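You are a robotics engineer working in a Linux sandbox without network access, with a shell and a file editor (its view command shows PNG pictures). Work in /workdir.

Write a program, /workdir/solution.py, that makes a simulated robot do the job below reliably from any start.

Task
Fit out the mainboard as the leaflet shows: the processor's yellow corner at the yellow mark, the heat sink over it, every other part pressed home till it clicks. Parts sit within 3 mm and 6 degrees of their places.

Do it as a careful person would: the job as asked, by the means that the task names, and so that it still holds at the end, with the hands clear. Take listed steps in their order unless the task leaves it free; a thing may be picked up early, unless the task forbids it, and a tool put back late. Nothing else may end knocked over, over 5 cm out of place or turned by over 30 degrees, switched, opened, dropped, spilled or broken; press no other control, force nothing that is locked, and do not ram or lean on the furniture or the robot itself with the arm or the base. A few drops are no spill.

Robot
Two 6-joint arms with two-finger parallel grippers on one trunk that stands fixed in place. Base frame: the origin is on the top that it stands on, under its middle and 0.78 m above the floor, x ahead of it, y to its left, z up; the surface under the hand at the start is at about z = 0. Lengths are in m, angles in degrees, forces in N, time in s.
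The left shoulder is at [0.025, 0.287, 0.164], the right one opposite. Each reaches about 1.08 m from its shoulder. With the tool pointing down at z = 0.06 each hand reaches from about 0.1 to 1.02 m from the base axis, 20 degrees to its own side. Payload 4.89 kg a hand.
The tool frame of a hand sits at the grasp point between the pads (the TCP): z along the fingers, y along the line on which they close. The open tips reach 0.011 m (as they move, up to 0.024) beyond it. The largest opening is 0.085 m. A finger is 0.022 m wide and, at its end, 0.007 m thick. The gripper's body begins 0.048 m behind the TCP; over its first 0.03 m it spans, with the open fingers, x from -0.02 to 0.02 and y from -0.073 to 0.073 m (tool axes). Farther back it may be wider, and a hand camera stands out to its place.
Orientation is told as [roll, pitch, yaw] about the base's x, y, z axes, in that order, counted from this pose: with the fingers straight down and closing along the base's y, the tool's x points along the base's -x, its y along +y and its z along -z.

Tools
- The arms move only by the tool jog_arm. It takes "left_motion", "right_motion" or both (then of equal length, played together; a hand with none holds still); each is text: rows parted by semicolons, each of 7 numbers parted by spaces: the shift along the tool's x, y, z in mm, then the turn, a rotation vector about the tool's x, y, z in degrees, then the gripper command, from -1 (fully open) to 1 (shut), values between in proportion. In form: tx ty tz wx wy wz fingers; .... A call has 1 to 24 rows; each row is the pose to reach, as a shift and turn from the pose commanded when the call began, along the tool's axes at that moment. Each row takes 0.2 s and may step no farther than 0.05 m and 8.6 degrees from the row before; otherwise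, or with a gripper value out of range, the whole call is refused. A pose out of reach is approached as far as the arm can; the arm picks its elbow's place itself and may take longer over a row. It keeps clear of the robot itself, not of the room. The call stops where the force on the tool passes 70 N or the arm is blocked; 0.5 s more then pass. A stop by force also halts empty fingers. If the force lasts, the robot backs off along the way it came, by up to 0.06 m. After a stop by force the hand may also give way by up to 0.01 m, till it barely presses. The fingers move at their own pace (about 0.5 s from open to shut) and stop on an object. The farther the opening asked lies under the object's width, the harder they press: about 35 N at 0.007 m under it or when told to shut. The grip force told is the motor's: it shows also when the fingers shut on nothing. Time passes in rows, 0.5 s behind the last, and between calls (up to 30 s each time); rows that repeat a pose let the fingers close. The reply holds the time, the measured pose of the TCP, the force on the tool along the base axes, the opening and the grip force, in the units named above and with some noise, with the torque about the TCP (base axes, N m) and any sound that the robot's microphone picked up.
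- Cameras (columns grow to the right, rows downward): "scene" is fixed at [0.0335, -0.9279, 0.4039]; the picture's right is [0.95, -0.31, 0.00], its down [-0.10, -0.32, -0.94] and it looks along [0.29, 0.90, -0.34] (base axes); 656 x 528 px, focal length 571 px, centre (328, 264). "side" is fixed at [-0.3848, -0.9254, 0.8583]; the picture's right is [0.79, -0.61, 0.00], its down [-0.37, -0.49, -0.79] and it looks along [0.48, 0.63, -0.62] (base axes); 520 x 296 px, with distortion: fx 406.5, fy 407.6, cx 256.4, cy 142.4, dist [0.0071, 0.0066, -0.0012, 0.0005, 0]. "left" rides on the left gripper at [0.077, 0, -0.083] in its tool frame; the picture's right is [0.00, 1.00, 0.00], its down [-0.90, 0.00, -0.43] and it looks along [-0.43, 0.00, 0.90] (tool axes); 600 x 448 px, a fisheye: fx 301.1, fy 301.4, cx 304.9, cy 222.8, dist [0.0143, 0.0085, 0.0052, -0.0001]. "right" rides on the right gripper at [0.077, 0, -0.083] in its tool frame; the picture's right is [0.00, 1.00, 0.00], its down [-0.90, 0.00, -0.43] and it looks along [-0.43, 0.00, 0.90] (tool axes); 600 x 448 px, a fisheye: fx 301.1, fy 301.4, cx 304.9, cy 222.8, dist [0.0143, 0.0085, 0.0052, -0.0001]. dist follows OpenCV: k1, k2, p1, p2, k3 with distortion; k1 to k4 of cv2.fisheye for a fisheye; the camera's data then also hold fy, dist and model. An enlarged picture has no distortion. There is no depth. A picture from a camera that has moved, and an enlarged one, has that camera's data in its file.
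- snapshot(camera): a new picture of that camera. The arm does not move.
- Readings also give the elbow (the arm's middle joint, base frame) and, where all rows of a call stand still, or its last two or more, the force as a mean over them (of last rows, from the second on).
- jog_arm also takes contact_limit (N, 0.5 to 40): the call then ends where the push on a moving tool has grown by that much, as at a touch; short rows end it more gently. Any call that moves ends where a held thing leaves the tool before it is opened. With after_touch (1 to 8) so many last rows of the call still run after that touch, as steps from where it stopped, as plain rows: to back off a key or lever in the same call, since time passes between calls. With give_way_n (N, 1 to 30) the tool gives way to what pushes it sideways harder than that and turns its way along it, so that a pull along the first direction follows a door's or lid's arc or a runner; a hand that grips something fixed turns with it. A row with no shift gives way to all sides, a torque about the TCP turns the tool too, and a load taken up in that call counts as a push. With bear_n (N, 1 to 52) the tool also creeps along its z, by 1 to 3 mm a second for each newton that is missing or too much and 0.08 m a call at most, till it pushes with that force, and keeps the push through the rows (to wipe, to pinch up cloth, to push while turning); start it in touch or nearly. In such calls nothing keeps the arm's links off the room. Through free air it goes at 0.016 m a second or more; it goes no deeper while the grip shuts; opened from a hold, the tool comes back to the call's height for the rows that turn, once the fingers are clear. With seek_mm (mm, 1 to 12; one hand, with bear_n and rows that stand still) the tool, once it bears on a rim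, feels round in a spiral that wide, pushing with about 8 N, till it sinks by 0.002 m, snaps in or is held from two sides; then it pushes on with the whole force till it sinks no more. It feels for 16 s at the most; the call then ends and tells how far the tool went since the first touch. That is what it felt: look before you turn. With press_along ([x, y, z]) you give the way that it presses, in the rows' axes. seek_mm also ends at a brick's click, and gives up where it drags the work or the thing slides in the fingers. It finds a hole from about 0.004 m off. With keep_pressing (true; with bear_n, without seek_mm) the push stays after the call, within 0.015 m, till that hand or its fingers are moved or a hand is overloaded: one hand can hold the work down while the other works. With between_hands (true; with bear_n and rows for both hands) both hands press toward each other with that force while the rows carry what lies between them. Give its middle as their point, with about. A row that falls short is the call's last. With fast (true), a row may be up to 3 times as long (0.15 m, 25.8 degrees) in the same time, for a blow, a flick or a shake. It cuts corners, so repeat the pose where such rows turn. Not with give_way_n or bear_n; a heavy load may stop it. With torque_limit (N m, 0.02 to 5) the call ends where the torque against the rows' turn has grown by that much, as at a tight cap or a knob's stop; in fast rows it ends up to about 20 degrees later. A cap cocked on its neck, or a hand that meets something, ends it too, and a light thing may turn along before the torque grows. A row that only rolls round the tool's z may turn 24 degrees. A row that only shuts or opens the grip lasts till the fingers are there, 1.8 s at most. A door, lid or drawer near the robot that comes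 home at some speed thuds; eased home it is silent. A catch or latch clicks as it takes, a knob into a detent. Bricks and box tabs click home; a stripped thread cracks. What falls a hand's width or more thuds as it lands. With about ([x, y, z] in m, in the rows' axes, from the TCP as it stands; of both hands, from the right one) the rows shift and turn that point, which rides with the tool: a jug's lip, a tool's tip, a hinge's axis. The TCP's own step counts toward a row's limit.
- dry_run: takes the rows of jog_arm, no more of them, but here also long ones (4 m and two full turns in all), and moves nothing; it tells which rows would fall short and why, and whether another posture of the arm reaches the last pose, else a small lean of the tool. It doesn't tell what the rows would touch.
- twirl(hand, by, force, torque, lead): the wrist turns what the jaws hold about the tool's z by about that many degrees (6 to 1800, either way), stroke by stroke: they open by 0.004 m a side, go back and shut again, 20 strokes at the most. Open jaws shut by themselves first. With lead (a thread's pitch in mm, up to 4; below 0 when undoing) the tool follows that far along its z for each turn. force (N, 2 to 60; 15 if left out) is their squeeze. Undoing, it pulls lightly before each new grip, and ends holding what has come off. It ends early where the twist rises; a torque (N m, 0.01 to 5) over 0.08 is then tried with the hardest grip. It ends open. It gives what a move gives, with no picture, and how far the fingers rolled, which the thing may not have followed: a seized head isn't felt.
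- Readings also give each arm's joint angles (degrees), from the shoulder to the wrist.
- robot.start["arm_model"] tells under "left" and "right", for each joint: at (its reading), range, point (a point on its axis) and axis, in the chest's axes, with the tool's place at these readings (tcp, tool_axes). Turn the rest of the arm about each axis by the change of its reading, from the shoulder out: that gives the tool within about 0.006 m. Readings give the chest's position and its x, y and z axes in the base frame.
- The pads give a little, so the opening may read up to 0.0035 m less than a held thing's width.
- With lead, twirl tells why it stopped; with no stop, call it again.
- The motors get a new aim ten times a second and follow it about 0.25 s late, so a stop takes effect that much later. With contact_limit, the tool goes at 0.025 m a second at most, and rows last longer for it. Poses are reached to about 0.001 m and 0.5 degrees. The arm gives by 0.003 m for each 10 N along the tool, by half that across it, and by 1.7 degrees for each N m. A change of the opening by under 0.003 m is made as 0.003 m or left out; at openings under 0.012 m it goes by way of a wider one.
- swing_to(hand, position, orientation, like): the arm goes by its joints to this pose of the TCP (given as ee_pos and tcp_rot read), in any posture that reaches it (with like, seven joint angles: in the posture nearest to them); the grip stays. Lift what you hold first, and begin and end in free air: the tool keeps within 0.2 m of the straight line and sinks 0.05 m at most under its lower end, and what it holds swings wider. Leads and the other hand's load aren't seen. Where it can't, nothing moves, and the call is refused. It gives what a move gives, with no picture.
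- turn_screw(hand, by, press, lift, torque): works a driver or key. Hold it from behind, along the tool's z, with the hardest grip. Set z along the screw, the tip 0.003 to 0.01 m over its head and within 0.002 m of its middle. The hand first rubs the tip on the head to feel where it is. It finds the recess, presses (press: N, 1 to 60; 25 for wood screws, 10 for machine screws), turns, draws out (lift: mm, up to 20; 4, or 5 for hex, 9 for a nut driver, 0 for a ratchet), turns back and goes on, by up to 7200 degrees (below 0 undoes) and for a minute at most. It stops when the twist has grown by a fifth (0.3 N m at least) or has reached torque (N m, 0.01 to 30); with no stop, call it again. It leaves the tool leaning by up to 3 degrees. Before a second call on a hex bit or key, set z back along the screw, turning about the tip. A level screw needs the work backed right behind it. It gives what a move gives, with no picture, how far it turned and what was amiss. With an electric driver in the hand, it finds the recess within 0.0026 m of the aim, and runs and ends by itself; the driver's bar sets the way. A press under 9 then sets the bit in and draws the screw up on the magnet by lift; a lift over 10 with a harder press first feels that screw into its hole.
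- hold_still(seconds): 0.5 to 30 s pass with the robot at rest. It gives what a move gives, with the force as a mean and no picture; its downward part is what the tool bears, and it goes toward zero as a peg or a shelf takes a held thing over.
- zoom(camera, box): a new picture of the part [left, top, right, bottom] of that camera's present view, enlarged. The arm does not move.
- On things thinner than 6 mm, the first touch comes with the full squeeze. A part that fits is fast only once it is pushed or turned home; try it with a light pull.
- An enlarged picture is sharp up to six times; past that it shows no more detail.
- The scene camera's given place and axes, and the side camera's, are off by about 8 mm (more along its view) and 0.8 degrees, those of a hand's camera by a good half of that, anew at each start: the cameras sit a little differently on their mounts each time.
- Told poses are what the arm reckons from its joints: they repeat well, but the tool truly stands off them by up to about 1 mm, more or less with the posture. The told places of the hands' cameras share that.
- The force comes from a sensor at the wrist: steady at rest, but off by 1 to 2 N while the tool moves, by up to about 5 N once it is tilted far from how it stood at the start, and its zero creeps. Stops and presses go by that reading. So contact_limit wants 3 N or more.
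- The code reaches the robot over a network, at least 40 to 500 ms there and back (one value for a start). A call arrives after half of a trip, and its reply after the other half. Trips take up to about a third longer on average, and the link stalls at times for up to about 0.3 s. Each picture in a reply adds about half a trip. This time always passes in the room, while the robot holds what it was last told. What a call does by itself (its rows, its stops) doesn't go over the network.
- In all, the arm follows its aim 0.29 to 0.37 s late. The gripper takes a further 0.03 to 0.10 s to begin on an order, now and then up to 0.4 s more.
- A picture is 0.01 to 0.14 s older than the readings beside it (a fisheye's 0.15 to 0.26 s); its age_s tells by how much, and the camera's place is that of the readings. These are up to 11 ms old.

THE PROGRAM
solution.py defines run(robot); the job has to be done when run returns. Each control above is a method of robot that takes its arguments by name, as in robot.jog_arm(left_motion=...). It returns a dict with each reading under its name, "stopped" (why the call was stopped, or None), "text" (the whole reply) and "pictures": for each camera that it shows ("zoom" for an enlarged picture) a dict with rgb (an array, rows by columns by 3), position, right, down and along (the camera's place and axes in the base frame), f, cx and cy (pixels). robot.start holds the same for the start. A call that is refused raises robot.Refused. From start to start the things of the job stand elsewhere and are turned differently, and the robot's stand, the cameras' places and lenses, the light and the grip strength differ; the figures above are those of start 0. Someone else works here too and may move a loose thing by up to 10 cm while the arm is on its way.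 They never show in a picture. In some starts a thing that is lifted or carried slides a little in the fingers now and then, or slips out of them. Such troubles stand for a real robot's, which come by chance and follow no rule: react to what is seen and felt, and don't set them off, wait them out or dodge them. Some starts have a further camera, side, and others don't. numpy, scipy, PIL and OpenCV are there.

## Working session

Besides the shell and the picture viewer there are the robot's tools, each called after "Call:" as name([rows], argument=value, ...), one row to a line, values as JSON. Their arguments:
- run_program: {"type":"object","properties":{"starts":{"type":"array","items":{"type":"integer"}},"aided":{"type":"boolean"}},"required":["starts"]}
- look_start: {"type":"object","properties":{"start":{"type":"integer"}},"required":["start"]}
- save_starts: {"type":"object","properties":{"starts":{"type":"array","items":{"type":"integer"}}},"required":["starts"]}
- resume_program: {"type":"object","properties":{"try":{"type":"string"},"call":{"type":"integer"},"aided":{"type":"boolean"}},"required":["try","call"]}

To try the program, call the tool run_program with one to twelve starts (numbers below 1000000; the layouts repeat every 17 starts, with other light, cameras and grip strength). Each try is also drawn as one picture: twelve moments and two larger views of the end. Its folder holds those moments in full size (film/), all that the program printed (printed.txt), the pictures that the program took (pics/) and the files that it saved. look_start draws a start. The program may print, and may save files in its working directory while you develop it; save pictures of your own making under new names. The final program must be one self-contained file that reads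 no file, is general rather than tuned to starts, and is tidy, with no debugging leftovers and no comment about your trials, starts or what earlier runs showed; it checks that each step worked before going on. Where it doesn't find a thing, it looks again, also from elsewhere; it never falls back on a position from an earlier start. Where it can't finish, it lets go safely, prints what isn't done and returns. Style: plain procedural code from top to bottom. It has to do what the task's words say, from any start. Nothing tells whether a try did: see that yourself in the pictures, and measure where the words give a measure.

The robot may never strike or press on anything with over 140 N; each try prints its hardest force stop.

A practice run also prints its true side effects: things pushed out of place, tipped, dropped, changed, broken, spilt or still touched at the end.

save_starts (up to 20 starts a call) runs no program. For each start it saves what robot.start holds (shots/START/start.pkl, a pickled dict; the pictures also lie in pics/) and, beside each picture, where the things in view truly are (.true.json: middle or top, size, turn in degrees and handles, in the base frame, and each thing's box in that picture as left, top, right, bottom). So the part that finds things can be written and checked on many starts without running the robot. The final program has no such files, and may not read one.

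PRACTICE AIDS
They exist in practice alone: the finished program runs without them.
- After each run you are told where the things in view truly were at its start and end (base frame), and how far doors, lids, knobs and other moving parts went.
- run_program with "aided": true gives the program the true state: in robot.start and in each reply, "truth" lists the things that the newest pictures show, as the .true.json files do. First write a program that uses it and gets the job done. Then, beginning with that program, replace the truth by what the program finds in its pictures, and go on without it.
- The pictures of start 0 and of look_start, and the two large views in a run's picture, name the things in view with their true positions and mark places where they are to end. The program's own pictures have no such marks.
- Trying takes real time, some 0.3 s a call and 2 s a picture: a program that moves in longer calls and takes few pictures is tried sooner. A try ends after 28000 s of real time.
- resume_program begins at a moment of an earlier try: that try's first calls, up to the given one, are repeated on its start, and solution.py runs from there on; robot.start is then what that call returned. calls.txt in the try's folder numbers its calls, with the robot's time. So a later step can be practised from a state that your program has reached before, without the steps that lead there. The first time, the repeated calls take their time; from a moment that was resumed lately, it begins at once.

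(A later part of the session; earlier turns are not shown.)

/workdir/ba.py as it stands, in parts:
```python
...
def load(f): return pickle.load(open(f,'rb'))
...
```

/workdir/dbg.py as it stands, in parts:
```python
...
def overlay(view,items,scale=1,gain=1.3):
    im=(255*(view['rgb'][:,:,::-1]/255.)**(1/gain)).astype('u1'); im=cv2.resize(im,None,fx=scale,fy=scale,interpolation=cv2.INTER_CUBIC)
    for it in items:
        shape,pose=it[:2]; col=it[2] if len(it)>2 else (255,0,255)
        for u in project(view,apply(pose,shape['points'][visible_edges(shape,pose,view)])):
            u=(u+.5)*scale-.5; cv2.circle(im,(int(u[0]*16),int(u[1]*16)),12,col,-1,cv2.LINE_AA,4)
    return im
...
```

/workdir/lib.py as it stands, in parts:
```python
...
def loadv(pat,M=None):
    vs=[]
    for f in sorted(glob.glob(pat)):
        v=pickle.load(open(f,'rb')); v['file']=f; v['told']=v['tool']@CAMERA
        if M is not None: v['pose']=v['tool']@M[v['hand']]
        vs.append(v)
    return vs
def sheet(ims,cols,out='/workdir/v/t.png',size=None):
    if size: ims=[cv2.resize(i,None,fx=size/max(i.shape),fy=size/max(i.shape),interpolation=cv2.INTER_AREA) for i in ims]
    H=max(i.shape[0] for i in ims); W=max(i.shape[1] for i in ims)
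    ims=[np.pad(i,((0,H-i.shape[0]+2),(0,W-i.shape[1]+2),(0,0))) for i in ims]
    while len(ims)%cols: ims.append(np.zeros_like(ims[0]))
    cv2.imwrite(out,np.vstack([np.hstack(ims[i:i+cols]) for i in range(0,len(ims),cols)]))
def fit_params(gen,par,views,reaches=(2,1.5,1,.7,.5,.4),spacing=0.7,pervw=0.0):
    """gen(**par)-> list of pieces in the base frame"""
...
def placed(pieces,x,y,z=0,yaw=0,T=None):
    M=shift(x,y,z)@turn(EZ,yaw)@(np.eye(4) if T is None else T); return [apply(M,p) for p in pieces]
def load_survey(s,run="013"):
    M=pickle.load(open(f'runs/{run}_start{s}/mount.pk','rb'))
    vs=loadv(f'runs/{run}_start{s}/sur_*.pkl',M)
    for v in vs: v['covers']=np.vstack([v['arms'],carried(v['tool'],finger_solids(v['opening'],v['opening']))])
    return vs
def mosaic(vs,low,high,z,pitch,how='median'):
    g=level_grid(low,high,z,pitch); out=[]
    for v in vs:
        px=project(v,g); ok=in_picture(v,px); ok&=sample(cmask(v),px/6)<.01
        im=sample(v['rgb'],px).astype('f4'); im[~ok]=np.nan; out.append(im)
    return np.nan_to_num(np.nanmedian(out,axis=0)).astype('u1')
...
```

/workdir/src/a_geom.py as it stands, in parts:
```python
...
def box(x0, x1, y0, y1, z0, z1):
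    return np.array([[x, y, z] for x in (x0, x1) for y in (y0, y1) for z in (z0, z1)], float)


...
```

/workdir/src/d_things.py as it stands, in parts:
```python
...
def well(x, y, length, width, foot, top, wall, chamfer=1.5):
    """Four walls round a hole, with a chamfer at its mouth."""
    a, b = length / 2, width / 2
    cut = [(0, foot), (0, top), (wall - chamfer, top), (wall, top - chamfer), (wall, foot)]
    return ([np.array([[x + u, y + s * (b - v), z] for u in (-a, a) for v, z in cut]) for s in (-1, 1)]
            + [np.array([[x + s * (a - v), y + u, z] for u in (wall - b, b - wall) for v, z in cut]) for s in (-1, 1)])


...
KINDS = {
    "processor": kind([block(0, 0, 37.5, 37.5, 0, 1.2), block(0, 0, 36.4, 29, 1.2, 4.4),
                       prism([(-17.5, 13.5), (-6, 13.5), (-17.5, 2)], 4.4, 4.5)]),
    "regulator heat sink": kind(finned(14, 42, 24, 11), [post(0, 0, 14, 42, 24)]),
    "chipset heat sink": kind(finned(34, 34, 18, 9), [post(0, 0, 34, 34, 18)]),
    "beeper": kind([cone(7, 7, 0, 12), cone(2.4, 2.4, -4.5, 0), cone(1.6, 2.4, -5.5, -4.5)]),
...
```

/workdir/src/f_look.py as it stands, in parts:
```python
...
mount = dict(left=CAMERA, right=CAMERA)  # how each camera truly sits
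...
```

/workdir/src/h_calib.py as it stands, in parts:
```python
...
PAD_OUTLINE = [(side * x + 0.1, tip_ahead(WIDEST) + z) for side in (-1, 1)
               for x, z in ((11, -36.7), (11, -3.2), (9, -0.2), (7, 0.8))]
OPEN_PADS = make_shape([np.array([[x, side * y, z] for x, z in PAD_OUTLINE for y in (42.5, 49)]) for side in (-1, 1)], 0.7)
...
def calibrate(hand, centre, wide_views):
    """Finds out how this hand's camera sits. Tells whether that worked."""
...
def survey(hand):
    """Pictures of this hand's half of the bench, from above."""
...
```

Call:
run_program(starts=[0,1,2,3,4,5,6,7,8,9,10,11])

```text
start 0: the program ran to its end; ended at 150 s after 103 calls; force stops 0; side effects: none; picture: runs/013_start0/film.png
truly, at the start (base frame, m): processor middle [0.288, -0.214, 0.017], turned -89.0 degrees; round heat sink middle [0.526, -0.253, 0.018], turned -93.0 degrees; chipset heat sink middle [0.309, -0.4, 0.013], turned -123.0 degrees; regulator heat sink middle [0.339, -0.17, 0.012], turned 10.0 degrees; regulator heat sink middle [0.335, -0.263, 0.015], turned 88.0 degrees; coin cell middle [0.289, -0.272, 0.017], turned -89.0 degrees; beeper middle [0.634, -0.313, 0.007], turned 167.0 degrees; red memory stick middle [0.233, 0.27, 0.026], turned -76.0 degrees; red memory stick middle [0.24, 0.244, 0.026], turned -76.0 degrees; red memory stick middle [0.246, 0.218, 0.026], turned -76.0 degrees; red memory stick middle [0.253, 0.192, 0.026], turned -76.0 degrees; push pin middle [0.372, -0.452, 0.007], turned -112.0 degrees; push pin middle [0.21, -0.436, 0.007], turned -57.0 degrees; push pin middle [0.509, -0.155, 0.007], turned -125.0 degrees; push pin middle [0.449, -0.172, 0.007], turned 117.0 degrees; processor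 fan middle [0.491, -0.385, 0.008], turned 95.0 degrees
truly, at the end (base frame, m): processor middle [0.288, -0.214, 0.017], turned -89.0 degrees; round heat sink middle [0.526, -0.253, 0.018], turned -93.0 degrees; chipset heat sink middle [0.309, -0.4, 0.013], turned -123.0 degrees; regulator heat sink middle [0.339, -0.17, 0.012], turned 10.0 degrees; regulator heat sink middle [0.335, -0.263, 0.015], turned 88.0 degrees; coin cell middle [0.289, -0.272, 0.017], turned -89.0 degrees; beeper middle [0.634, -0.313, 0.007], turned 167.0 degrees; red memory stick middle [0.233, 0.27, 0.026], turned -76.0 degrees; red memory stick middle [0.24, 0.244, 0.026], turned -76.0 degrees; red memory stick middle [0.246, 0.218, 0.026], turned -76.0 degrees; red memory stick middle [0.253, 0.192, 0.026], turned -76.0 degrees; push pin middle [0.372, -0.452, 0.007], turned -112.0 degrees; push pin middle [0.21, -0.436, 0.007], turned -57.0 degrees; push pin middle [0.509, -0.155, 0.007], turned -125.0 degrees; push pin middle [0.449, -0.172, 0.007], turned 117.0 degrees; processor fan middle [0.491, -0.385, 0.008], turned 95.0 degrees
right 11 29.6
[60] mount [ 2.76 -1.04  1.23 -0.26 -0.18  0.68] 1952 0.06 0.71
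[60] fingers [-0.19  0.16  0.2 ] 0.74
True
left 11 118.1
[150] mount [ 1.02 -0.9   7.28  0.03  0.14 -0.08] 1664 0.05 0.89
[150] fingers [ 0.19 -0.01 -1.02] 0.79
True

start 1: the program ran to its end; ended at 161 s after 103 calls; force stops 0; side effects: none; picture: runs/013_start1/film.png
truly, at the start (base frame, m): processor middle [0.28, -0.222, 0.017], turned -90.0 degrees; round heat sink middle [0.48, -0.25, 0.018], turned -84.0 degrees; chipset heat sink middle [0.149, -0.237, 0.009], turned 21.0 degrees; regulator heat sink middle [0.378, -0.187, 0.014], turned -28.0 degrees; regulator heat sink middle [0.361, -0.356, 0.015], turned -135.0 degrees; coin cell middle [0.28, -0.28, 0.017], turned -90.0 degrees; beeper middle [0.214, -0.201, 0.007], turned 176.0 degrees; red memory stick middle [0.333, 0.284, 0.026], turned -94.0 degrees; red memory stick middle [0.331, 0.257, 0.026], turned -94.0 degrees; red memory stick middle [0.329, 0.23, 0.026], turned -94.0 degrees; red memory stick middle [0.327, 0.203, 0.026], turned -94.0 degrees; push pin middle [0.53, -0.039, 0.007], turned 118.0 degrees; push pin middle [0.531, 0.076, 0.007], turned -17.0 degrees; push pin middle [0.197, -0.07, 0.007], turned -100.0 degrees; push pin middle [0.374, -0.466, 0.007], turned 137.0 degrees; processor fan middle [0.554, -0.406, 0.008], turned 171.0 degrees
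truly, at the end (base frame, m): processor middle [0.28, -0.222, 0.017], turned -90.0 degrees; round heat sink middle [0.48, -0.25, 0.018], turned -84.0 degrees; chipset heat sink middle [0.149, -0.237, 0.009], turned 21.0 degrees; regulator heat sink middle [0.378, -0.187, 0.014], turned -28.0 degrees; regulator heat sink middle [0.361, -0.356, 0.015], turned -135.0 degrees; coin cell middle [0.28, -0.28, 0.017], turned -90.0 degrees; red memory stick middle [0.333, 0.284, 0.026], turned -94.0 degrees; red memory stick middle [0.331, 0.257, 0.026], turned -94.0 degrees; red memory stick middle [0.329, 0.23, 0.026], turned -94.0 degrees; red memory stick middle [0.327, 0.203, 0.026], turned -94.0 degrees; push pin middle [0.53, -0.039, 0.007], turned 118.0 degrees; push pin middle [0.531, 0.076, 0.007], turned -17.0 degrees; push pin middle [0.197, -0.07, 0.007], turned -100.0 degrees; push pin middle [0.374, -0.466, 0.007], turned 137.0 degrees; processor fan middle [0.554, -0.406, 0.008], turned 171.0 degrees; video adapter middle [0.385, 0.416, 0.006], turned -77.0 degrees
right 11 31.4
[64] mount [-4.14 -2.12  7.17  0.05  0.87  0.43] 1933 0.04 0.37
[64] fingers [-0.04  0.05 -0.1 ] 0.8
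True
left 11 126.2
[161] mount [-2.75  0.36  2.42  0.02  0.24 -0.35] 1830 0.04 0.35
[161] fingers [ 0.24  0.05 -0.51] 0.83
True

start 2: the program ran to its end; ended at 158 s after 103 calls; force stops 0; side effects: none; picture: runs/013_start2/film.png
truly, at the start (base frame, m): processor middle [0.28, -0.222, 0.017], turned -90.0 degrees; round heat sink middle [0.485, -0.245, 0.018], turned -90.0 degrees; chipset heat sink middle [0.28, -0.35, 0.017], turned -90.0 degrees; regulator heat sink middle [0.341, -0.176, 0.012], turned -65.0 degrees; regulator heat sink middle [0.423, -0.326, 0.011], turned -163.0 degrees; coin cell middle [0.28, -0.28, 0.017], turned -90.0 degrees; beeper middle [0.528, -0.127, 0.007], turned 13.0 degrees; red memory stick middle [0.198, 0.268, 0.026], turned -78.0 degrees; red memory stick middle [0.204, 0.242, 0.026], turned -78.0 degrees; red memory stick middle [0.209, 0.215, 0.026], turned -78.0 degrees; red memory stick middle [0.215, 0.189, 0.026], turned -78.0 degrees; push pin middle [0.335, -0.428, 0.007], turned 121.0 degrees; push pin middle [0.43, -0.277, 0.007], turned 177.0 degrees; push pin middle [0.577, -0.356, 0.007], turned 169.0 degrees; push pin middle [0.241, -0.137, 0.017], turned 0.0 degrees; processor fan middle [0.642, -0.23, 0.008], turned 23.0 degrees
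truly, at the end (base frame, m): processor middle [0.28, -0.222, 0.017], turned -90.0 degrees; round heat sink middle [0.485, -0.245, 0.018], turned -90.0 degrees; chipset heat sink middle [0.28, -0.35, 0.017], turned -90.0 degrees; regulator heat sink middle [0.341, -0.176, 0.012], turned -65.0 degrees; regulator heat sink middle [0.423, -0.326, 0.011], turned -163.0 degrees; coin cell middle [0.28, -0.28, 0.017], turned -90.0 degrees; beeper middle [0.528, -0.127, 0.007], turned 13.0 degrees; red memory stick middle [0.198, 0.268, 0.026], turned -78.0 degrees; red memory stick middle [0.204, 0.242, 0.026], turned -78.0 degrees; red memory stick middle [0.209, 0.215, 0.026], turned -78.0 degrees; red memory stick middle [0.215, 0.189, 0.026], turned -78.0 degrees; push pin middle [0.335, -0.428, 0.007], turned 121.0 degrees; push pin middle [0.43, -0.277, 0.007], turned 177.0 degrees; push pin middle [0.577, -0.356, 0.007], turned 169.0 degrees; push pin middle [0.241, -0.137, 0.017], turned 0.0 degrees; processor fan middle [0.642, -0.23, 0.008], turned 23.0 degrees
right 11 30.8
[63] mount [ 2.47 -0.5  -6.83 -0.17  0.18 -0.18] 1802 0.04 0.38
[63] fingers [ 0.02 -0.03 -0.43] 0.78
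True
left 11 125.0
[158] mount [ 2.9  -0.82  9.49  0.42 -0.14  0.31] 1738 0.04 0.41
[158] fingers [-0.04 -0.01  0.06] 0.82
True

start 3: the program ran to its end; ended at 151 s after 103 calls; force stops 0; side effects: none; picture: runs/013_start3/film.png
truly, at the start (base frame, m): processor middle [0.28, -0.272, 0.017], turned -90.0 degrees; round heat sink middle [0.504, -0.301, 0.018], turned -54.0 degrees; chipset heat sink middle [0.127, -0.291, 0.009], turned 59.0 degrees; regulator heat sink middle [0.324, -0.223, 0.007], turned -1.0 degrees; regulator heat sink middle [0.331, -0.38, 0.02], turned -90.0 degrees; coin cell middle [0.28, -0.33, 0.017], turned -90.0 degrees; beeper middle [0.167, -0.374, 0.007], turned 23.0 degrees; red memory stick middle [0.233, 0.239, 0.026], turned -78.0 degrees; red memory stick middle [0.239, 0.213, 0.026], turned -78.0 degrees; red memory stick middle [0.244, 0.186, 0.026], turned -78.0 degrees; red memory stick middle [0.249, 0.16, 0.026], turned -78.0 degrees; push pin middle [0.212, -0.287, 0.007], turned 150.0 degrees; push pin middle [0.521, -0.409, 0.007], turned 104.0 degrees; push pin middle [0.445, -0.415, 0.007], turned 47.0 degrees; push pin middle [0.334, -0.275, 0.015], turned 115.0 degrees; processor fan middle [0.396, -0.514, 0.008], turned -127.0 degrees
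truly, at the end (base frame, m): processor middle [0.28, -0.272, 0.017], turned -90.0 degrees; round heat sink middle [0.504, -0.301, 0.018], turned -54.0 degrees; chipset heat sink middle [0.127, -0.291, 0.009], turned 59.0 degrees; regulator heat sink middle [0.324, -0.223, 0.007], turned -1.0 degrees; regulator heat sink middle [0.331, -0.38, 0.02], turned -90.0 degrees; coin cell middle [0.28, -0.33, 0.017], turned -90.0 degrees; beeper middle [0.167, -0.374, 0.007], turned 23.0 degrees; red memory stick middle [0.233, 0.239, 0.026], turned -78.0 degrees; red memory stick middle [0.239, 0.213, 0.026], turned -78.0 degrees; red memory stick middle [0.244, 0.186, 0.026], turned -78.0 degrees; red memory stick middle [0.249, 0.16, 0.026], turned -78.0 degrees; push pin middle [0.212, -0.287, 0.007], turned 150.0 degrees; push pin middle [0.521, -0.409, 0.007], turned 104.0 degrees; push pin middle [0.445, -0.415, 0.007], turned 47.0 degrees; push pin middle [0.334, -0.275, 0.015], turned 115.0 degrees; processor fan middle [0.396, -0.514, 0.008], turned -127.0 degrees
right 11 30.1
[60] mount [ 0.96  2.81 -2.34 -0.48 -0.51 -0.44] 1570 0.06 1.19
[60] fingers [ 0.29  0.17 -1.16] 0.75
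True
left 11 119.5
[151] mount [-0.73 -1.81 -2.65  0.25  0.5  -0.1 ] 1609 0.05 0.65
[151] fingers [ 0.45 -0.07 -1.54] 0.81
True

start 4: the program ran to its end; ended at 145 s after 103 calls; force stops 0; side effects: none; picture: runs/013_start4/film.png
truly, at the start (base frame, m): processor middle [0.28, -0.222, 0.017], turned -90.0 degrees; round heat sink middle [0.471, -0.227, 0.018], turned -90.0 degrees; chipset heat sink middle [0.117, -0.258, 0.009], turned 144.0 degrees; regulator heat sink middle [0.185, -0.105, 0.007], turned -10.0 degrees; regulator heat sink middle [0.331, -0.33, 0.02], turned -90.0 degrees; coin cell middle [0.28, -0.28, 0.017], turned -90.0 degrees; beeper middle [0.465, -0.396, 0.007], turned 173.0 degrees; red memory stick middle [0.32, 0.285, 0.026], turned -88.0 degrees; red memory stick middle [0.321, 0.258, 0.026], turned -88.0 degrees; red memory stick middle [0.322, 0.231, 0.026], turned -88.0 degrees; red memory stick middle [0.323, 0.204, 0.026], turned -88.0 degrees; push pin middle [0.099, -0.061, 0.007], turned -3.0 degrees; push pin middle [0.574, -0.401, 0.007], turned -108.0 degrees; push pin middle [0.534, -0.315, 0.007], turned 145.0 degrees; push pin middle [0.513, -0.366, 0.007], turned -27.0 degrees; processor fan middle [0.33, -0.436, 0.008], turned -84.0 degrees
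truly, at the end (base frame, m): processor middle [0.28, -0.222, 0.017], turned -90.0 degrees; round heat sink middle [0.471, -0.227, 0.018], turned -90.0 degrees; chipset heat sink middle [0.117, -0.258, 0.009], turned 144.0 degrees; regulator heat sink middle [0.185, -0.105, 0.007], turned -10.0 degrees; regulator heat sink middle [0.331, -0.33, 0.02], turned -90.0 degrees; coin cell middle [0.28, -0.28, 0.017], turned -90.0 degrees; beeper middle [0.465, -0.396, 0.007], turned 173.0 degrees; red memory stick middle [0.32, 0.285, 0.026], turned -88.0 degrees; red memory stick middle [0.321, 0.258, 0.026], turned -88.0 degrees; red memory stick middle [0.322, 0.231, 0.026], turned -88.0 degrees; red memory stick middle [0.323, 0.204, 0.026], turned -88.0 degrees; push pin middle [0.099, -0.061, 0.007], turned -3.0 degrees; push pin middle [0.574, -0.401, 0.007], turned -108.0 degrees; push pin middle [0.534, -0.315, 0.007], turned 145.0 degrees; push pin middle [0.513, -0.366, 0.007], turned -27.0 degrees; processor fan middle [0.33, -0.436, 0.008], turned -84.0 degrees
right 11 29.0
[58] mount [-3.64  4.09 -4.24  0.06  0.11 -0.38] 1685 0.06 0.9
[58] fingers [-0.23  0.21 -0.2 ] 0.78
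True
left 11 114.0
[144] mount [1.81 3.12 8.6  0.04 0.27 0.58] 1898 0.05 0.67
[144] fingers [-0.07  0.05  0.52] 0.77
True

start 5: the program ran to its end; ended at 195 s after 103 calls; force stops 0; side effects: none; picture: runs/013_start5/film.png
truly, at the start (base frame, m): processor middle [0.273, -0.312, 0.017], turned -90.0 degrees; round heat sink middle [0.49, -0.336, 0.018], turned -83.0 degrees; chipset heat sink middle [0.152, -0.533, 0.009], turned 150.0 degrees; regulator heat sink middle [0.324, -0.34, 0.02], turned -90.0 degrees; regulator heat sink middle [0.334, -0.404, 0.015], turned 6.0 degrees; coin cell middle [0.273, -0.37, 0.017], turned -90.0 degrees; beeper middle [0.188, -0.352, 0.007], turned -169.0 degrees; red memory stick middle [0.249, 0.164, 0.026], turned -98.0 degrees; red memory stick middle [0.246, 0.137, 0.026], turned -98.0 degrees; red memory stick middle [0.242, 0.11, 0.026], turned -98.0 degrees; red memory stick middle [0.238, 0.084, 0.026], turned -98.0 degrees; push pin middle [0.146, -0.113, 0.007], turned 68.0 degrees; push pin middle [0.258, -0.533, 0.007], turned 146.0 degrees; push pin middle [0.51, -0.478, 0.007], turned 57.0 degrees; push pin middle [0.462, -0.544, 0.007], turned 130.0 degrees; processor fan middle [0.585, -0.441, 0.008], turned -160.0 degrees
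truly, at the end (base frame, m): processor middle [0.273, -0.312, 0.017], turned -90.0 degrees; round heat sink middle [0.49, -0.336, 0.018], turned -83.0 degrees; chipset heat sink middle [0.152, -0.533, 0.009], turned 150.0 degrees; regulator heat sink middle [0.324, -0.34, 0.02], turned -90.0 degrees; regulator heat sink middle [0.334, -0.404, 0.015], turned 6.0 degrees; coin cell middle [0.273, -0.37, 0.017], turned -90.0 degrees; beeper middle [0.188, -0.352, 0.007], turned -169.0 degrees; red memory stick middle [0.249, 0.164, 0.026], turned -98.0 degrees; red memory stick middle [0.246, 0.137, 0.026], turned -98.0 degrees; red memory stick middle [0.242, 0.11, 0.026], turned -98.0 degrees; red memory stick middle [0.238, 0.084, 0.026], turned -98.0 degrees; push pin middle [0.146, -0.113, 0.007], turned 68.0 degrees; push pin middle [0.258, -0.533, 0.007], turned 146.0 degrees; push pin middle [0.51, -0.478, 0.007], turned 57.0 degrees; push pin middle [0.462, -0.544, 0.007], turned 130.0 degrees; processor fan middle [0.585, -0.441, 0.008], turned -160.0 degrees
right 11 42.3
[82] mount [ 0.39 -0.63 -6.25 -0.21  0.19  0.47] 850 0.05 0.42
[82] fingers [-0.04 -0.1  -0.5 ] 0.81
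True
left 11 153.2
[194] mount [-1.58  0.61  7.23 -0.01 -0.36  0.05] 763 0.06 0.6
[194] fingers [ 0.14 -0.04 -0.35] 0.77
True

start 6: the program ran to its end; ended at 157 s after 103 calls; force stops 0; side effects: none; picture: runs/013_start6/film.png
truly, at the start (base frame, m): processor middle [0.243, -0.289, 0.017], turned -88.0 degrees; round heat sink middle [0.55, -0.248, 0.018], turned -80.0 degrees; chipset heat sink middle [0.2, -0.405, 0.013], turned -180.0 degrees; regulator heat sink middle [0.292, -0.273, 0.015], turned -89.0 degrees; regulator heat sink middle [0.37, -0.438, 0.015], turned 54.0 degrees; coin cell middle [0.245, -0.347, 0.017], turned -88.0 degrees; beeper middle [0.199, -0.207, 0.007], turned -114.0 degrees; red memory stick middle [0.26, 0.251, 0.026], turned -87.0 degrees; red memory stick middle [0.261, 0.224, 0.026], turned -87.0 degrees; red memory stick middle [0.262, 0.197, 0.026], turned -87.0 degrees; red memory stick middle [0.263, 0.17, 0.026], turned -87.0 degrees; push pin middle [0.175, -0.292, 0.007], turned 121.0 degrees; push pin middle [0.107, -0.091, 0.007], turned -170.0 degrees; push pin middle [0.388, -0.219, 0.007], turned 148.0 degrees; push pin middle [0.483, -0.52, 0.007], turned 119.0 degrees; processor fan middle [0.427, -0.299, 0.008], turned 60.0 degrees
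truly, at the end (base frame, m): processor middle [0.243, -0.289, 0.017], turned -88.0 degrees; round heat sink middle [0.55, -0.248, 0.018], turned -80.0 degrees; chipset heat sink middle [0.2, -0.405, 0.013], turned -180.0 degrees; regulator heat sink middle [0.292, -0.273, 0.015], turned -89.0 degrees; regulator heat sink middle [0.37, -0.438, 0.015], turned 54.0 degrees; coin cell middle [0.245, -0.347, 0.017], turned -88.0 degrees; beeper middle [0.199, -0.207, 0.007], turned -114.0 degrees; red memory stick middle [0.26, 0.251, 0.026], turned -87.0 degrees; red memory stick middle [0.261, 0.224, 0.026], turned -87.0 degrees; red memory stick middle [0.262, 0.197, 0.026], turned -87.0 degrees; red memory stick middle [0.263, 0.17, 0.026], turned -87.0 degrees; push pin middle [0.175, -0.292, 0.007], turned 121.0 degrees; push pin middle [0.107, -0.091, 0.007], turned -170.0 degrees; push pin middle [0.388, -0.219, 0.007], turned 148.0 degrees; push pin middle [0.483, -0.52, 0.007], turned 119.0 degrees; processor fan middle [0.427, -0.299, 0.008], turned 60.0 degrees
right 11 30.6
[62] mount [ 2.9  -1.47  8.06 -0.1  -0.35 -0.27] 1154 0.05 0.38
[62] fingers [-0.2   0.07  0.46] 0.76
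True
left 11 123.3
[156] mount [ 2.49  5.74  5.29 -0.41 -0.25  0.12] 980 0.04 0.48
[156] fingers [-0.02 -0.02 -0.17] 0.82
True

start 7: the program ran to its end; ended at 186 s after 103 calls; force stops 0; side effects: none; picture: runs/013_start7/film.png
truly, at the start (base frame, m): processor middle [0.261, -0.225, 0.017], turned -92.0 degrees; round heat sink middle [0.479, -0.264, 0.018], turned -97.0 degrees; chipset heat sink middle [0.284, -0.338, 0.017], turned -149.0 degrees; regulator heat sink middle [0.311, -0.255, 0.02], turned -92.0 degrees; regulator heat sink middle [0.392, -0.327, 0.012], turned -82.0 degrees; coin cell middle [0.259, -0.283, 0.017], turned -92.0 degrees; beeper middle [0.475, -0.4, 0.007], turned -85.0 degrees; red memory stick middle [0.328, 0.293, 0.026], turned -98.0 degrees; red memory stick middle [0.324, 0.266, 0.026], turned -98.0 degrees; red memory stick middle [0.32, 0.239, 0.026], turned -98.0 degrees; red memory stick middle [0.316, 0.213, 0.026], turned -98.0 degrees; push pin middle [0.261, -0.402, 0.009], turned -93.0 degrees; push pin middle [0.439, -0.176, 0.007], turned 2.0 degrees; push pin middle [0.217, -0.436, 0.007], turned -62.0 degrees; push pin middle [0.162, -0.077, 0.007], turned -57.0 degrees; processor fan middle [0.603, -0.313, 0.008], turned 117.0 degrees
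truly, at the end (base frame, m): processor middle [0.261, -0.225, 0.017], turned -92.0 degrees; round heat sink middle [0.479, -0.264, 0.018], turned -97.0 degrees; chipset heat sink middle [0.284, -0.338, 0.017], turned -149.0 degrees; regulator heat sink middle [0.311, -0.255, 0.02], turned -92.0 degrees; regulator heat sink middle [0.392, -0.327, 0.012], turned -82.0 degrees; coin cell middle [0.259, -0.283, 0.017], turned -92.0 degrees; beeper middle [0.475, -0.4, 0.007], turned -85.0 degrees; red memory stick middle [0.328, 0.293, 0.026], turned -98.0 degrees; red memory stick middle [0.324, 0.266, 0.026], turned -98.0 degrees; red memory stick middle [0.32, 0.239, 0.026], turned -98.0 degrees; red memory stick middle [0.316, 0.213, 0.026], turned -98.0 degrees; push pin middle [0.261, -0.402, 0.009], turned -93.0 degrees; push pin middle [0.439, -0.176, 0.007], turned 2.0 degrees; push pin middle [0.217, -0.436, 0.007], turned -62.0 degrees; push pin middle [0.162, -0.077, 0.007], turned -57.0 degrees; processor fan middle [0.603, -0.313, 0.008], turned 117.0 degrees
right 11 36.8
[75] mount [ 0.24  0.26 -1.87 -0.04  0.12 -0.24] 1895 0.04 0.5
[75] fingers [-0.14 -0.03  0.56] 0.78
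True
left 11 146.0
[185] mount [  1.53  -2.84 -10.53  -0.49  -0.25   0.04] 1778 0.04 0.3
[185] fingers [ 0.04  0.07 -0.4 ] 0.8
True

start 8: the program ran to its end; ended at 175 s after 103 calls; force stops 0; side effects: none; picture: runs/013_start8/film.png
truly, at the start (base frame, m): processor middle [0.23, -0.222, 0.017], turned -90.0 degrees; round heat sink middle [0.431, -0.238, 0.018], turned -92.0 degrees; chipset heat sink middle [0.211, -0.394, 0.016], turned -73.0 degrees; regulator heat sink middle [0.298, -0.207, 0.015], turned -151.0 degrees; regulator heat sink middle [0.323, -0.344, 0.015], turned -7.0 degrees; coin cell middle [0.23, -0.28, 0.017], turned -90.0 degrees; beeper middle [0.234, -0.153, 0.007], turned 114.0 degrees; red memory stick middle [0.224, 0.287, 0.026], turned -115.0 degrees; red memory stick middle [0.213, 0.262, 0.026], turned -115.0 degrees; red memory stick middle [0.201, 0.238, 0.026], turned -115.0 degrees; red memory stick middle [0.19, 0.213, 0.026], turned -115.0 degrees; push pin middle [0.039, -0.207, 0.007], turned -52.0 degrees; push pin middle [0.325, -0.459, 0.007], turned 166.0 degrees; push pin middle [0.407, -0.457, 0.007], turned -143.0 degrees; push pin middle [0.481, -0.367, 0.007], turned 100.0 degrees; processor fan middle [0.548, -0.356, 0.008], turned -172.0 degrees
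truly, at the end (base frame, m): processor middle [0.23, -0.222, 0.017], turned -90.0 degrees; round heat sink middle [0.431, -0.238, 0.018], turned -92.0 degrees; chipset heat sink middle [0.211, -0.394, 0.016], turned -73.0 degrees; regulator heat sink middle [0.298, -0.207, 0.015], turned -151.0 degrees; regulator heat sink middle [0.323, -0.344, 0.015], turned -7.0 degrees; coin cell middle [0.23, -0.28, 0.017], turned -90.0 degrees; beeper middle [0.234, -0.153, 0.007], turned 114.0 degrees; red memory stick middle [0.224, 0.287, 0.026], turned -115.0 degrees; red memory stick middle [0.213, 0.262, 0.026], turned -115.0 degrees; red memory stick middle [0.201, 0.238, 0.026], turned -115.0 degrees; red memory stick middle [0.19, 0.213, 0.026], turned -115.0 degrees; push pin middle [0.039, -0.207, 0.007], turned -52.0 degrees; push pin middle [0.325, -0.459, 0.007], turned 166.0 degrees; push pin middle [0.407, -0.457, 0.007], turned -143.0 degrees; push pin middle [0.481, -0.367, 0.007], turned 100.0 degrees; processor fan middle [0.548, -0.356, 0.008], turned -172.0 degrees
right 11 34.3
[70] mount [-0.84  3.3  -5.73 -0.02  0.46 -0.3 ] 1519 0.04 0.32
[70] fingers [-0.06 -0.01 -0.04] 0.77
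True
left 11 137.7
[175] mount [-1.85 -2.04 -2.9   0.53  0.21  0.13] 1589 0.04 0.61
[175] fingers [ 0.19 -0.05  0.17] 0.81
True

start 9: the program ran to its end; ended at 159 s after 103 calls; force stops 0; side effects: none; picture: runs/013_start9/film.png
truly, at the start (base frame, m): processor middle [0.28, -0.243, 0.017], turned -87.0 degrees; round heat sink middle [0.485, -0.233, 0.018], turned -1.0 degrees; chipset heat sink middle [0.297, -0.359, 0.017], turned 173.0 degrees; regulator heat sink middle [0.376, -0.148, 0.013], turned 177.0 degrees; regulator heat sink middle [0.38, -0.255, 0.02], turned 0.0 degrees; coin cell middle [0.284, -0.301, 0.017], turned -87.0 degrees; beeper middle [0.471, -0.347, 0.007], turned 146.0 degrees; red memory stick middle [0.231, 0.252, 0.026], turned -83.0 degrees; red memory stick middle [0.234, 0.226, 0.026], turned -83.0 degrees; red memory stick middle [0.237, 0.199, 0.026], turned -83.0 degrees; red memory stick middle [0.241, 0.172, 0.026], turned -83.0 degrees; push pin middle [0.577, -0.406, 0.007], turned 132.0 degrees; push pin middle [0.189, -0.116, 0.007], turned -61.0 degrees; push pin middle [0.254, -0.203, 0.01], turned 94.0 degrees; push pin middle [0.123, -0.259, 0.007], turned 146.0 degrees; processor fan middle [0.699, -0.243, 0.008], turned 107.0 degrees
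truly, at the end (base frame, m): processor middle [0.28, -0.243, 0.017], turned -87.0 degrees; round heat sink middle [0.485, -0.233, 0.018], turned -1.0 degrees; chipset heat sink middle [0.297, -0.359, 0.017], turned 173.0 degrees; regulator heat sink middle [0.376, -0.148, 0.013], turned 177.0 degrees; regulator heat sink middle [0.38, -0.255, 0.02], turned 0.0 degrees; coin cell middle [0.284, -0.301, 0.017], turned -87.0 degrees; beeper middle [0.471, -0.347, 0.007], turned 146.0 degrees; red memory stick middle [0.231, 0.252, 0.026], turned -83.0 degrees; red memory stick middle [0.234, 0.226, 0.026], turned -83.0 degrees; red memory stick middle [0.237, 0.199, 0.026], turned -83.0 degrees; red memory stick middle [0.241, 0.172, 0.026], turned -83.0 degrees; push pin middle [0.577, -0.406, 0.007], turned 132.0 degrees; push pin middle [0.254, -0.203, 0.01], turned 94.0 degrees; push pin middle [0.123, -0.259, 0.007], turned 146.0 degrees; processor fan middle [0.699, -0.243, 0.008], turned 107.0 degrees; video adapter middle [0.383, 0.399, 0.013], turned -165.0 degrees
right 11 31.1
[63] mount [-3.71  2.28 -8.69 -0.3  -0.14 -0.22] 1597 0.05 0.61
[63] fingers [ 0.21  0.2  -0.51] 0.8
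True
left 11 125.8
[159] mount [-5.23 -1.27 -5.94  0.24  0.56  0.63] 1827 0.04 0.4
[159] fingers [ 0.09 -0.03 -0.52] 0.78
True

start 10: the program ran to its end; ended at 156 s after 103 calls; force stops 0; side effects: none; picture: runs/013_start10/film.png
truly, at the start (base frame, m): processor middle [0.271, -0.211, 0.017], turned -90.0 degrees; round heat sink middle [0.478, -0.197, 0.018], turned -93.0 degrees; chipset heat sink middle [0.248, -0.363, 0.017], turned 73.0 degrees; regulator heat sink middle [0.323, -0.238, 0.02], turned -90.0 degrees; regulator heat sink middle [0.247, -0.445, 0.007], turned -99.0 degrees; coin cell middle [0.272, -0.269, 0.017], turned -90.0 degrees; beeper middle [0.33, -0.197, 0.015], turned -159.0 degrees; red memory stick middle [0.257, 0.256, 0.026], turned -90.0 degrees; red memory stick middle [0.256, 0.229, 0.026], turned -90.0 degrees; red memory stick middle [0.256, 0.202, 0.026], turned -90.0 degrees; red memory stick middle [0.256, 0.175, 0.026], turned -90.0 degrees; push pin middle [0.52, -0.071, 0.007], turned -109.0 degrees; push pin middle [0.104, -0.125, 0.007], turned 149.0 degrees; push pin middle [0.509, -0.021, 0.007], turned 170.0 degrees; push pin middle [0.579, -0.365, 0.007], turned -64.0 degrees; processor fan middle [0.471, -0.334, 0.008], turned -44.0 degrees
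truly, at the end (base frame, m): processor middle [0.271, -0.211, 0.017], turned -90.0 degrees; round heat sink middle [0.478, -0.197, 0.018], turned -93.0 degrees; chipset heat sink middle [0.248, -0.363, 0.017], turned 73.0 degrees; regulator heat sink middle [0.323, -0.238, 0.02], turned -90.0 degrees; regulator heat sink middle [0.247, -0.445, 0.007], turned -99.0 degrees; coin cell middle [0.272, -0.269, 0.017], turned -90.0 degrees; beeper middle [0.33, -0.197, 0.015], turned -159.0 degrees; red memory stick middle [0.257, 0.256, 0.026], turned -90.0 degrees; red memory stick middle [0.256, 0.229, 0.026], turned -90.0 degrees; red memory stick middle [0.256, 0.202, 0.026], turned -90.0 degrees; red memory stick middle [0.256, 0.175, 0.026], turned -90.0 degrees; push pin middle [0.52, -0.071, 0.007], turned -109.0 degrees; push pin middle [0.104, -0.125, 0.007], turned 149.0 degrees; push pin middle [0.509, -0.021, 0.007], turned 170.0 degrees; push pin middle [0.579, -0.365, 0.007], turned -64.0 degrees; processor fan middle [0.471, -0.334, 0.008], turned -44.0 degrees
right 11 30.8
[62] mount [ 4.01 -0.41  2.24  0.02  0.05 -0.08] 1857 0.04 0.4
[62] fingers [ 0.09 -0.05 -0.18] 0.79
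True
left 11 122.9
[156] mount [-1.33  0.66  6.02 -0.31 -0.23  0.11] 1702 0.04 0.56
[156] fingers [ 0.44  0.02 -1.28] 0.79
True

start 11: the program ran to its end; ended at 186 s after 103 calls; force stops 0; side effects: none; picture: runs/013_start11/film.png
truly, at the start (base frame, m): processor middle [0.28, -0.245, 0.017], turned -106.0 degrees; round heat sink middle [0.485, -0.243, 0.018], turned -109.0 degrees; chipset heat sink middle [0.269, -0.392, 0.017], turned -75.0 degrees; regulator heat sink middle [0.321, -0.286, 0.02], turned -106.0 degrees; regulator heat sink middle [0.335, -0.456, 0.011], turned 129.0 degrees; coin cell middle [0.264, -0.301, 0.017], turned -106.0 degrees; beeper middle [0.402, -0.196, 0.007], turned -122.0 degrees; red memory stick middle [0.31, 0.286, 0.026], turned -90.0 degrees; red memory stick middle [0.31, 0.259, 0.026], turned -90.0 degrees; red memory stick middle [0.311, 0.232, 0.026], turned -90.0 degrees; red memory stick middle [0.311, 0.205, 0.026], turned -90.0 degrees; push pin middle [0.193, -0.128, 0.007], turned 139.0 degrees; push pin middle [0.67, -0.24, 0.007], turned 76.0 degrees; push pin middle [0.494, -0.395, 0.007], turned -10.0 degrees; push pin middle [0.316, -0.332, 0.015], turned -91.0 degrees; processor fan middle [0.471, -0.475, 0.008], turned -101.0 degrees
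truly, at the end (base frame, m): processor middle [0.28, -0.245, 0.017], turned -106.0 degrees; round heat sink middle [0.485, -0.243, 0.018], turned -109.0 degrees; chipset heat sink middle [0.269, -0.392, 0.017], turned -75.0 degrees; regulator heat sink middle [0.321, -0.286, 0.02], turned -106.0 degrees; regulator heat sink middle [0.335, -0.456, 0.011], turned 129.0 degrees; coin cell middle [0.264, -0.301, 0.017], turned -106.0 degrees; beeper middle [0.402, -0.196, 0.007], turned -122.0 degrees; red memory stick middle [0.31, 0.286, 0.026], turned -90.0 degrees; red memory stick middle [0.31, 0.259, 0.026], turned -90.0 degrees; red memory stick middle [0.311, 0.232, 0.026], turned -90.0 degrees; red memory stick middle [0.311, 0.205, 0.026], turned -90.0 degrees; push pin middle [0.193, -0.128, 0.007], turned 139.0 degrees; push pin middle [0.67, -0.24, 0.007], turned 76.0 degrees; push pin middle [0.494, -0.395, 0.007], turned -10.0 degrees; push pin middle [0.316, -0.332, 0.015], turned -91.0 degrees; processor fan middle [0.471, -0.475, 0.008], turned -101.0 degrees
right 11 37.3
[76] mount [ 2.87  2.59  3.44 -0.27 -0.28  0.1 ] 1921 0.05 0.6
[76] fingers [ 0.05  0.05 -0.38] 0.82
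True
left 11 145.2
[185] mount [ 3.98 -1.59  5.81 -0.8  -0.28  0.18] 1865 0.05 0.56
[185] fingers [ 0.07  0.01 -0.02] 0.79
True
```

```bash
cd /workdir
sed -i 's/((11, -36.7), (11, -3.2), (9, -0.2), (7, 0.8))/((11, -37), (11, -3.5), (9, -0.5), (7, 0.5))/' src/h_calib.py
cat > t6.py <<'EOF'
exec(open('lib.py').read())
import warnings; warnings.simplefilter('ignore')
ims=[]
for s in (2,5,8,9,11):
    vs=load_survey(s); m=mosaic(vs,(0,-640),(780,640),8,1.5); ims.append(np.ascontiguousarray(m[::-1,:,::-1]))
sheet(ims,5,'v/s.png',600)
vs=loadv('runs/013_start2/tray?.pkl',pickle.load(open('runs/013_start2/mount.pk','rb')))
for s,x,y,yaw in((1,279.7,-221.3,0),(2,279.7,-221.3,0),(4,279.7,-221.3,0)):
    vs=loadv(f'runs/013_start{s}/tray?.pkl',pickle.load(open(f'runs/013_start{s}/mount.pk','rb')))
    def g2(yaw,x0,x1,y0,y1,sx,sy,p,z,top,w,wall): return placed([box(x0,x1,y0,y1,0,z)]+[q for k in range(5) for q in well(sx,sy-p*k,w,w,z,top,wall)],x,y,0,yaw)
    sh=fit_params(g2,dict(yaw=yaw,x0=-26,x1=124,y0=-168,y1=32,sx=100,sy=4.5,p=36,z=8,top=17,w=11,wall=3),vs,(3,2,1.2,.7,.5),.8)
    def g3(x,y,z,yaw): return placed(KINDS['processor']['shape']['pieces'],x,y,z,yaw)
    fit_params(g3,dict(x=x,y=y,z=15,yaw=0),vs)
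    def g4(x,y,z): return placed(KINDS['coin cell']['shape']['pieces'],x,y,z)
    fit_params(g4,dict(x=x,y=y-58,z=15),vs)
a=cv2.imread('v/s.png'); b=np.hstack([overlay(v,[(sh,np.eye(4))],1,1.6) for v in vs]); sheet([a,b],1,'v/s.png')
EOF
(ulimit -v 3000000; python3 -u t6.py 2>&1 | tail -18)
```

```text
{'yaw': -0.07, 'x0': -25.04, 'x1': 123.33, 'y0': -168.47, 'y1': 30.97, 'sx': 100.6, 'sy': 3.61, 'p': 35.79, 'z': 7.02, 'top': 17.75, 'w': 10.86, 'wall': 2.25} score 0.37
{'x': 280.1, 'y': -222.26, 'z': 14.89, 'yaw': -0.14} score 0.43
{'x': 280.37, 'y': -279.95, 'z': 14.81} score 0.55
{'yaw': 0.01, 'x0': -23.01, 'x1': 123.09, 'y0': -168.64, 'y1': 30.92, 'sx': 100.12, 'sy': 3.16, 'p': 35.95, 'z': 6.76, 'top': 17.15, 'w': 11.5, 'wall': 3.34} score 0.47
{'x': 279.85, 'y': -222.26, 'z': 14.73, 'yaw': 0.16} score 0.46
{'x': 280.09, 'y': -280.24, 'z': 14.73} score 0.54
{'yaw': -0.2, 'x0': -25.88, 'x1': 123.33, 'y0': -167.6, 'y1': 30.98, 'sx': 100.49, 'sy': 3.48, 'p': 35.82, 'z': 6.38, 'top': 17.52, 'w': 11.22, 'wall': 2.3} score 0.32
{'x': 279.39, 'y': -222.22, 'z': 14.33, 'yaw': -0.22} score 0.48
{'x': 280.05, 'y': -280.17, 'z': 14.63} score 0.54
```

View /workdir/v/s.png

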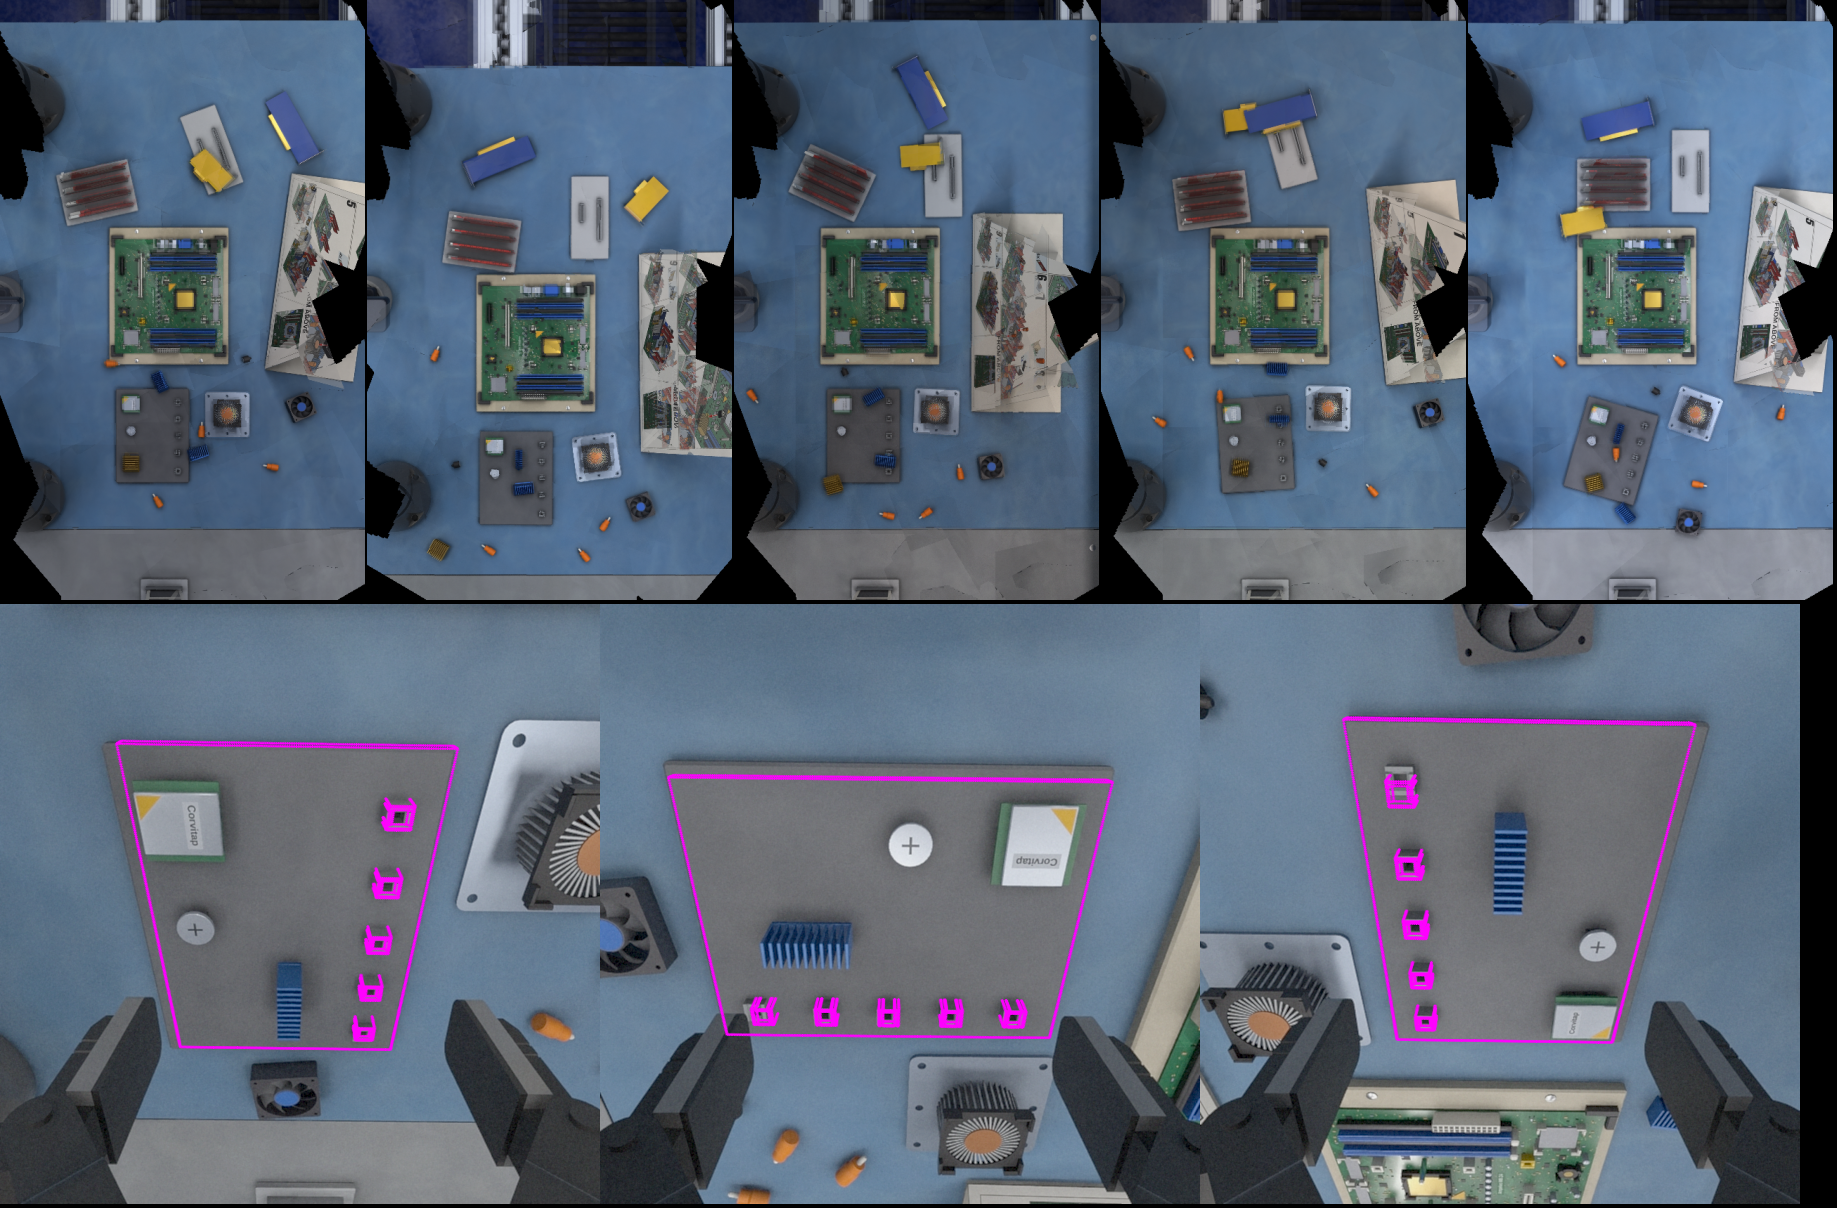

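```bash
cd /workdir; python3 - <<'EOF'
import pickle,cv2,numpy as np
ims=[]
for f in('runs/011_start1/028_seat_tray.pkl','runs/011_start1/049_seat_tray.pkl'):
    v=pickle.load(open(f,'rb')); ims.append(v['rgb'])
ims.append(cv2.imread('runs/006_start1/sock0.png')[:,:,::-1])
cv2.imwrite('v/s.png',(255*(np.hstack(ims)[:,:,::-1]/255)**.6).astype('u1'))
EOF
```

```text
(no output)
```

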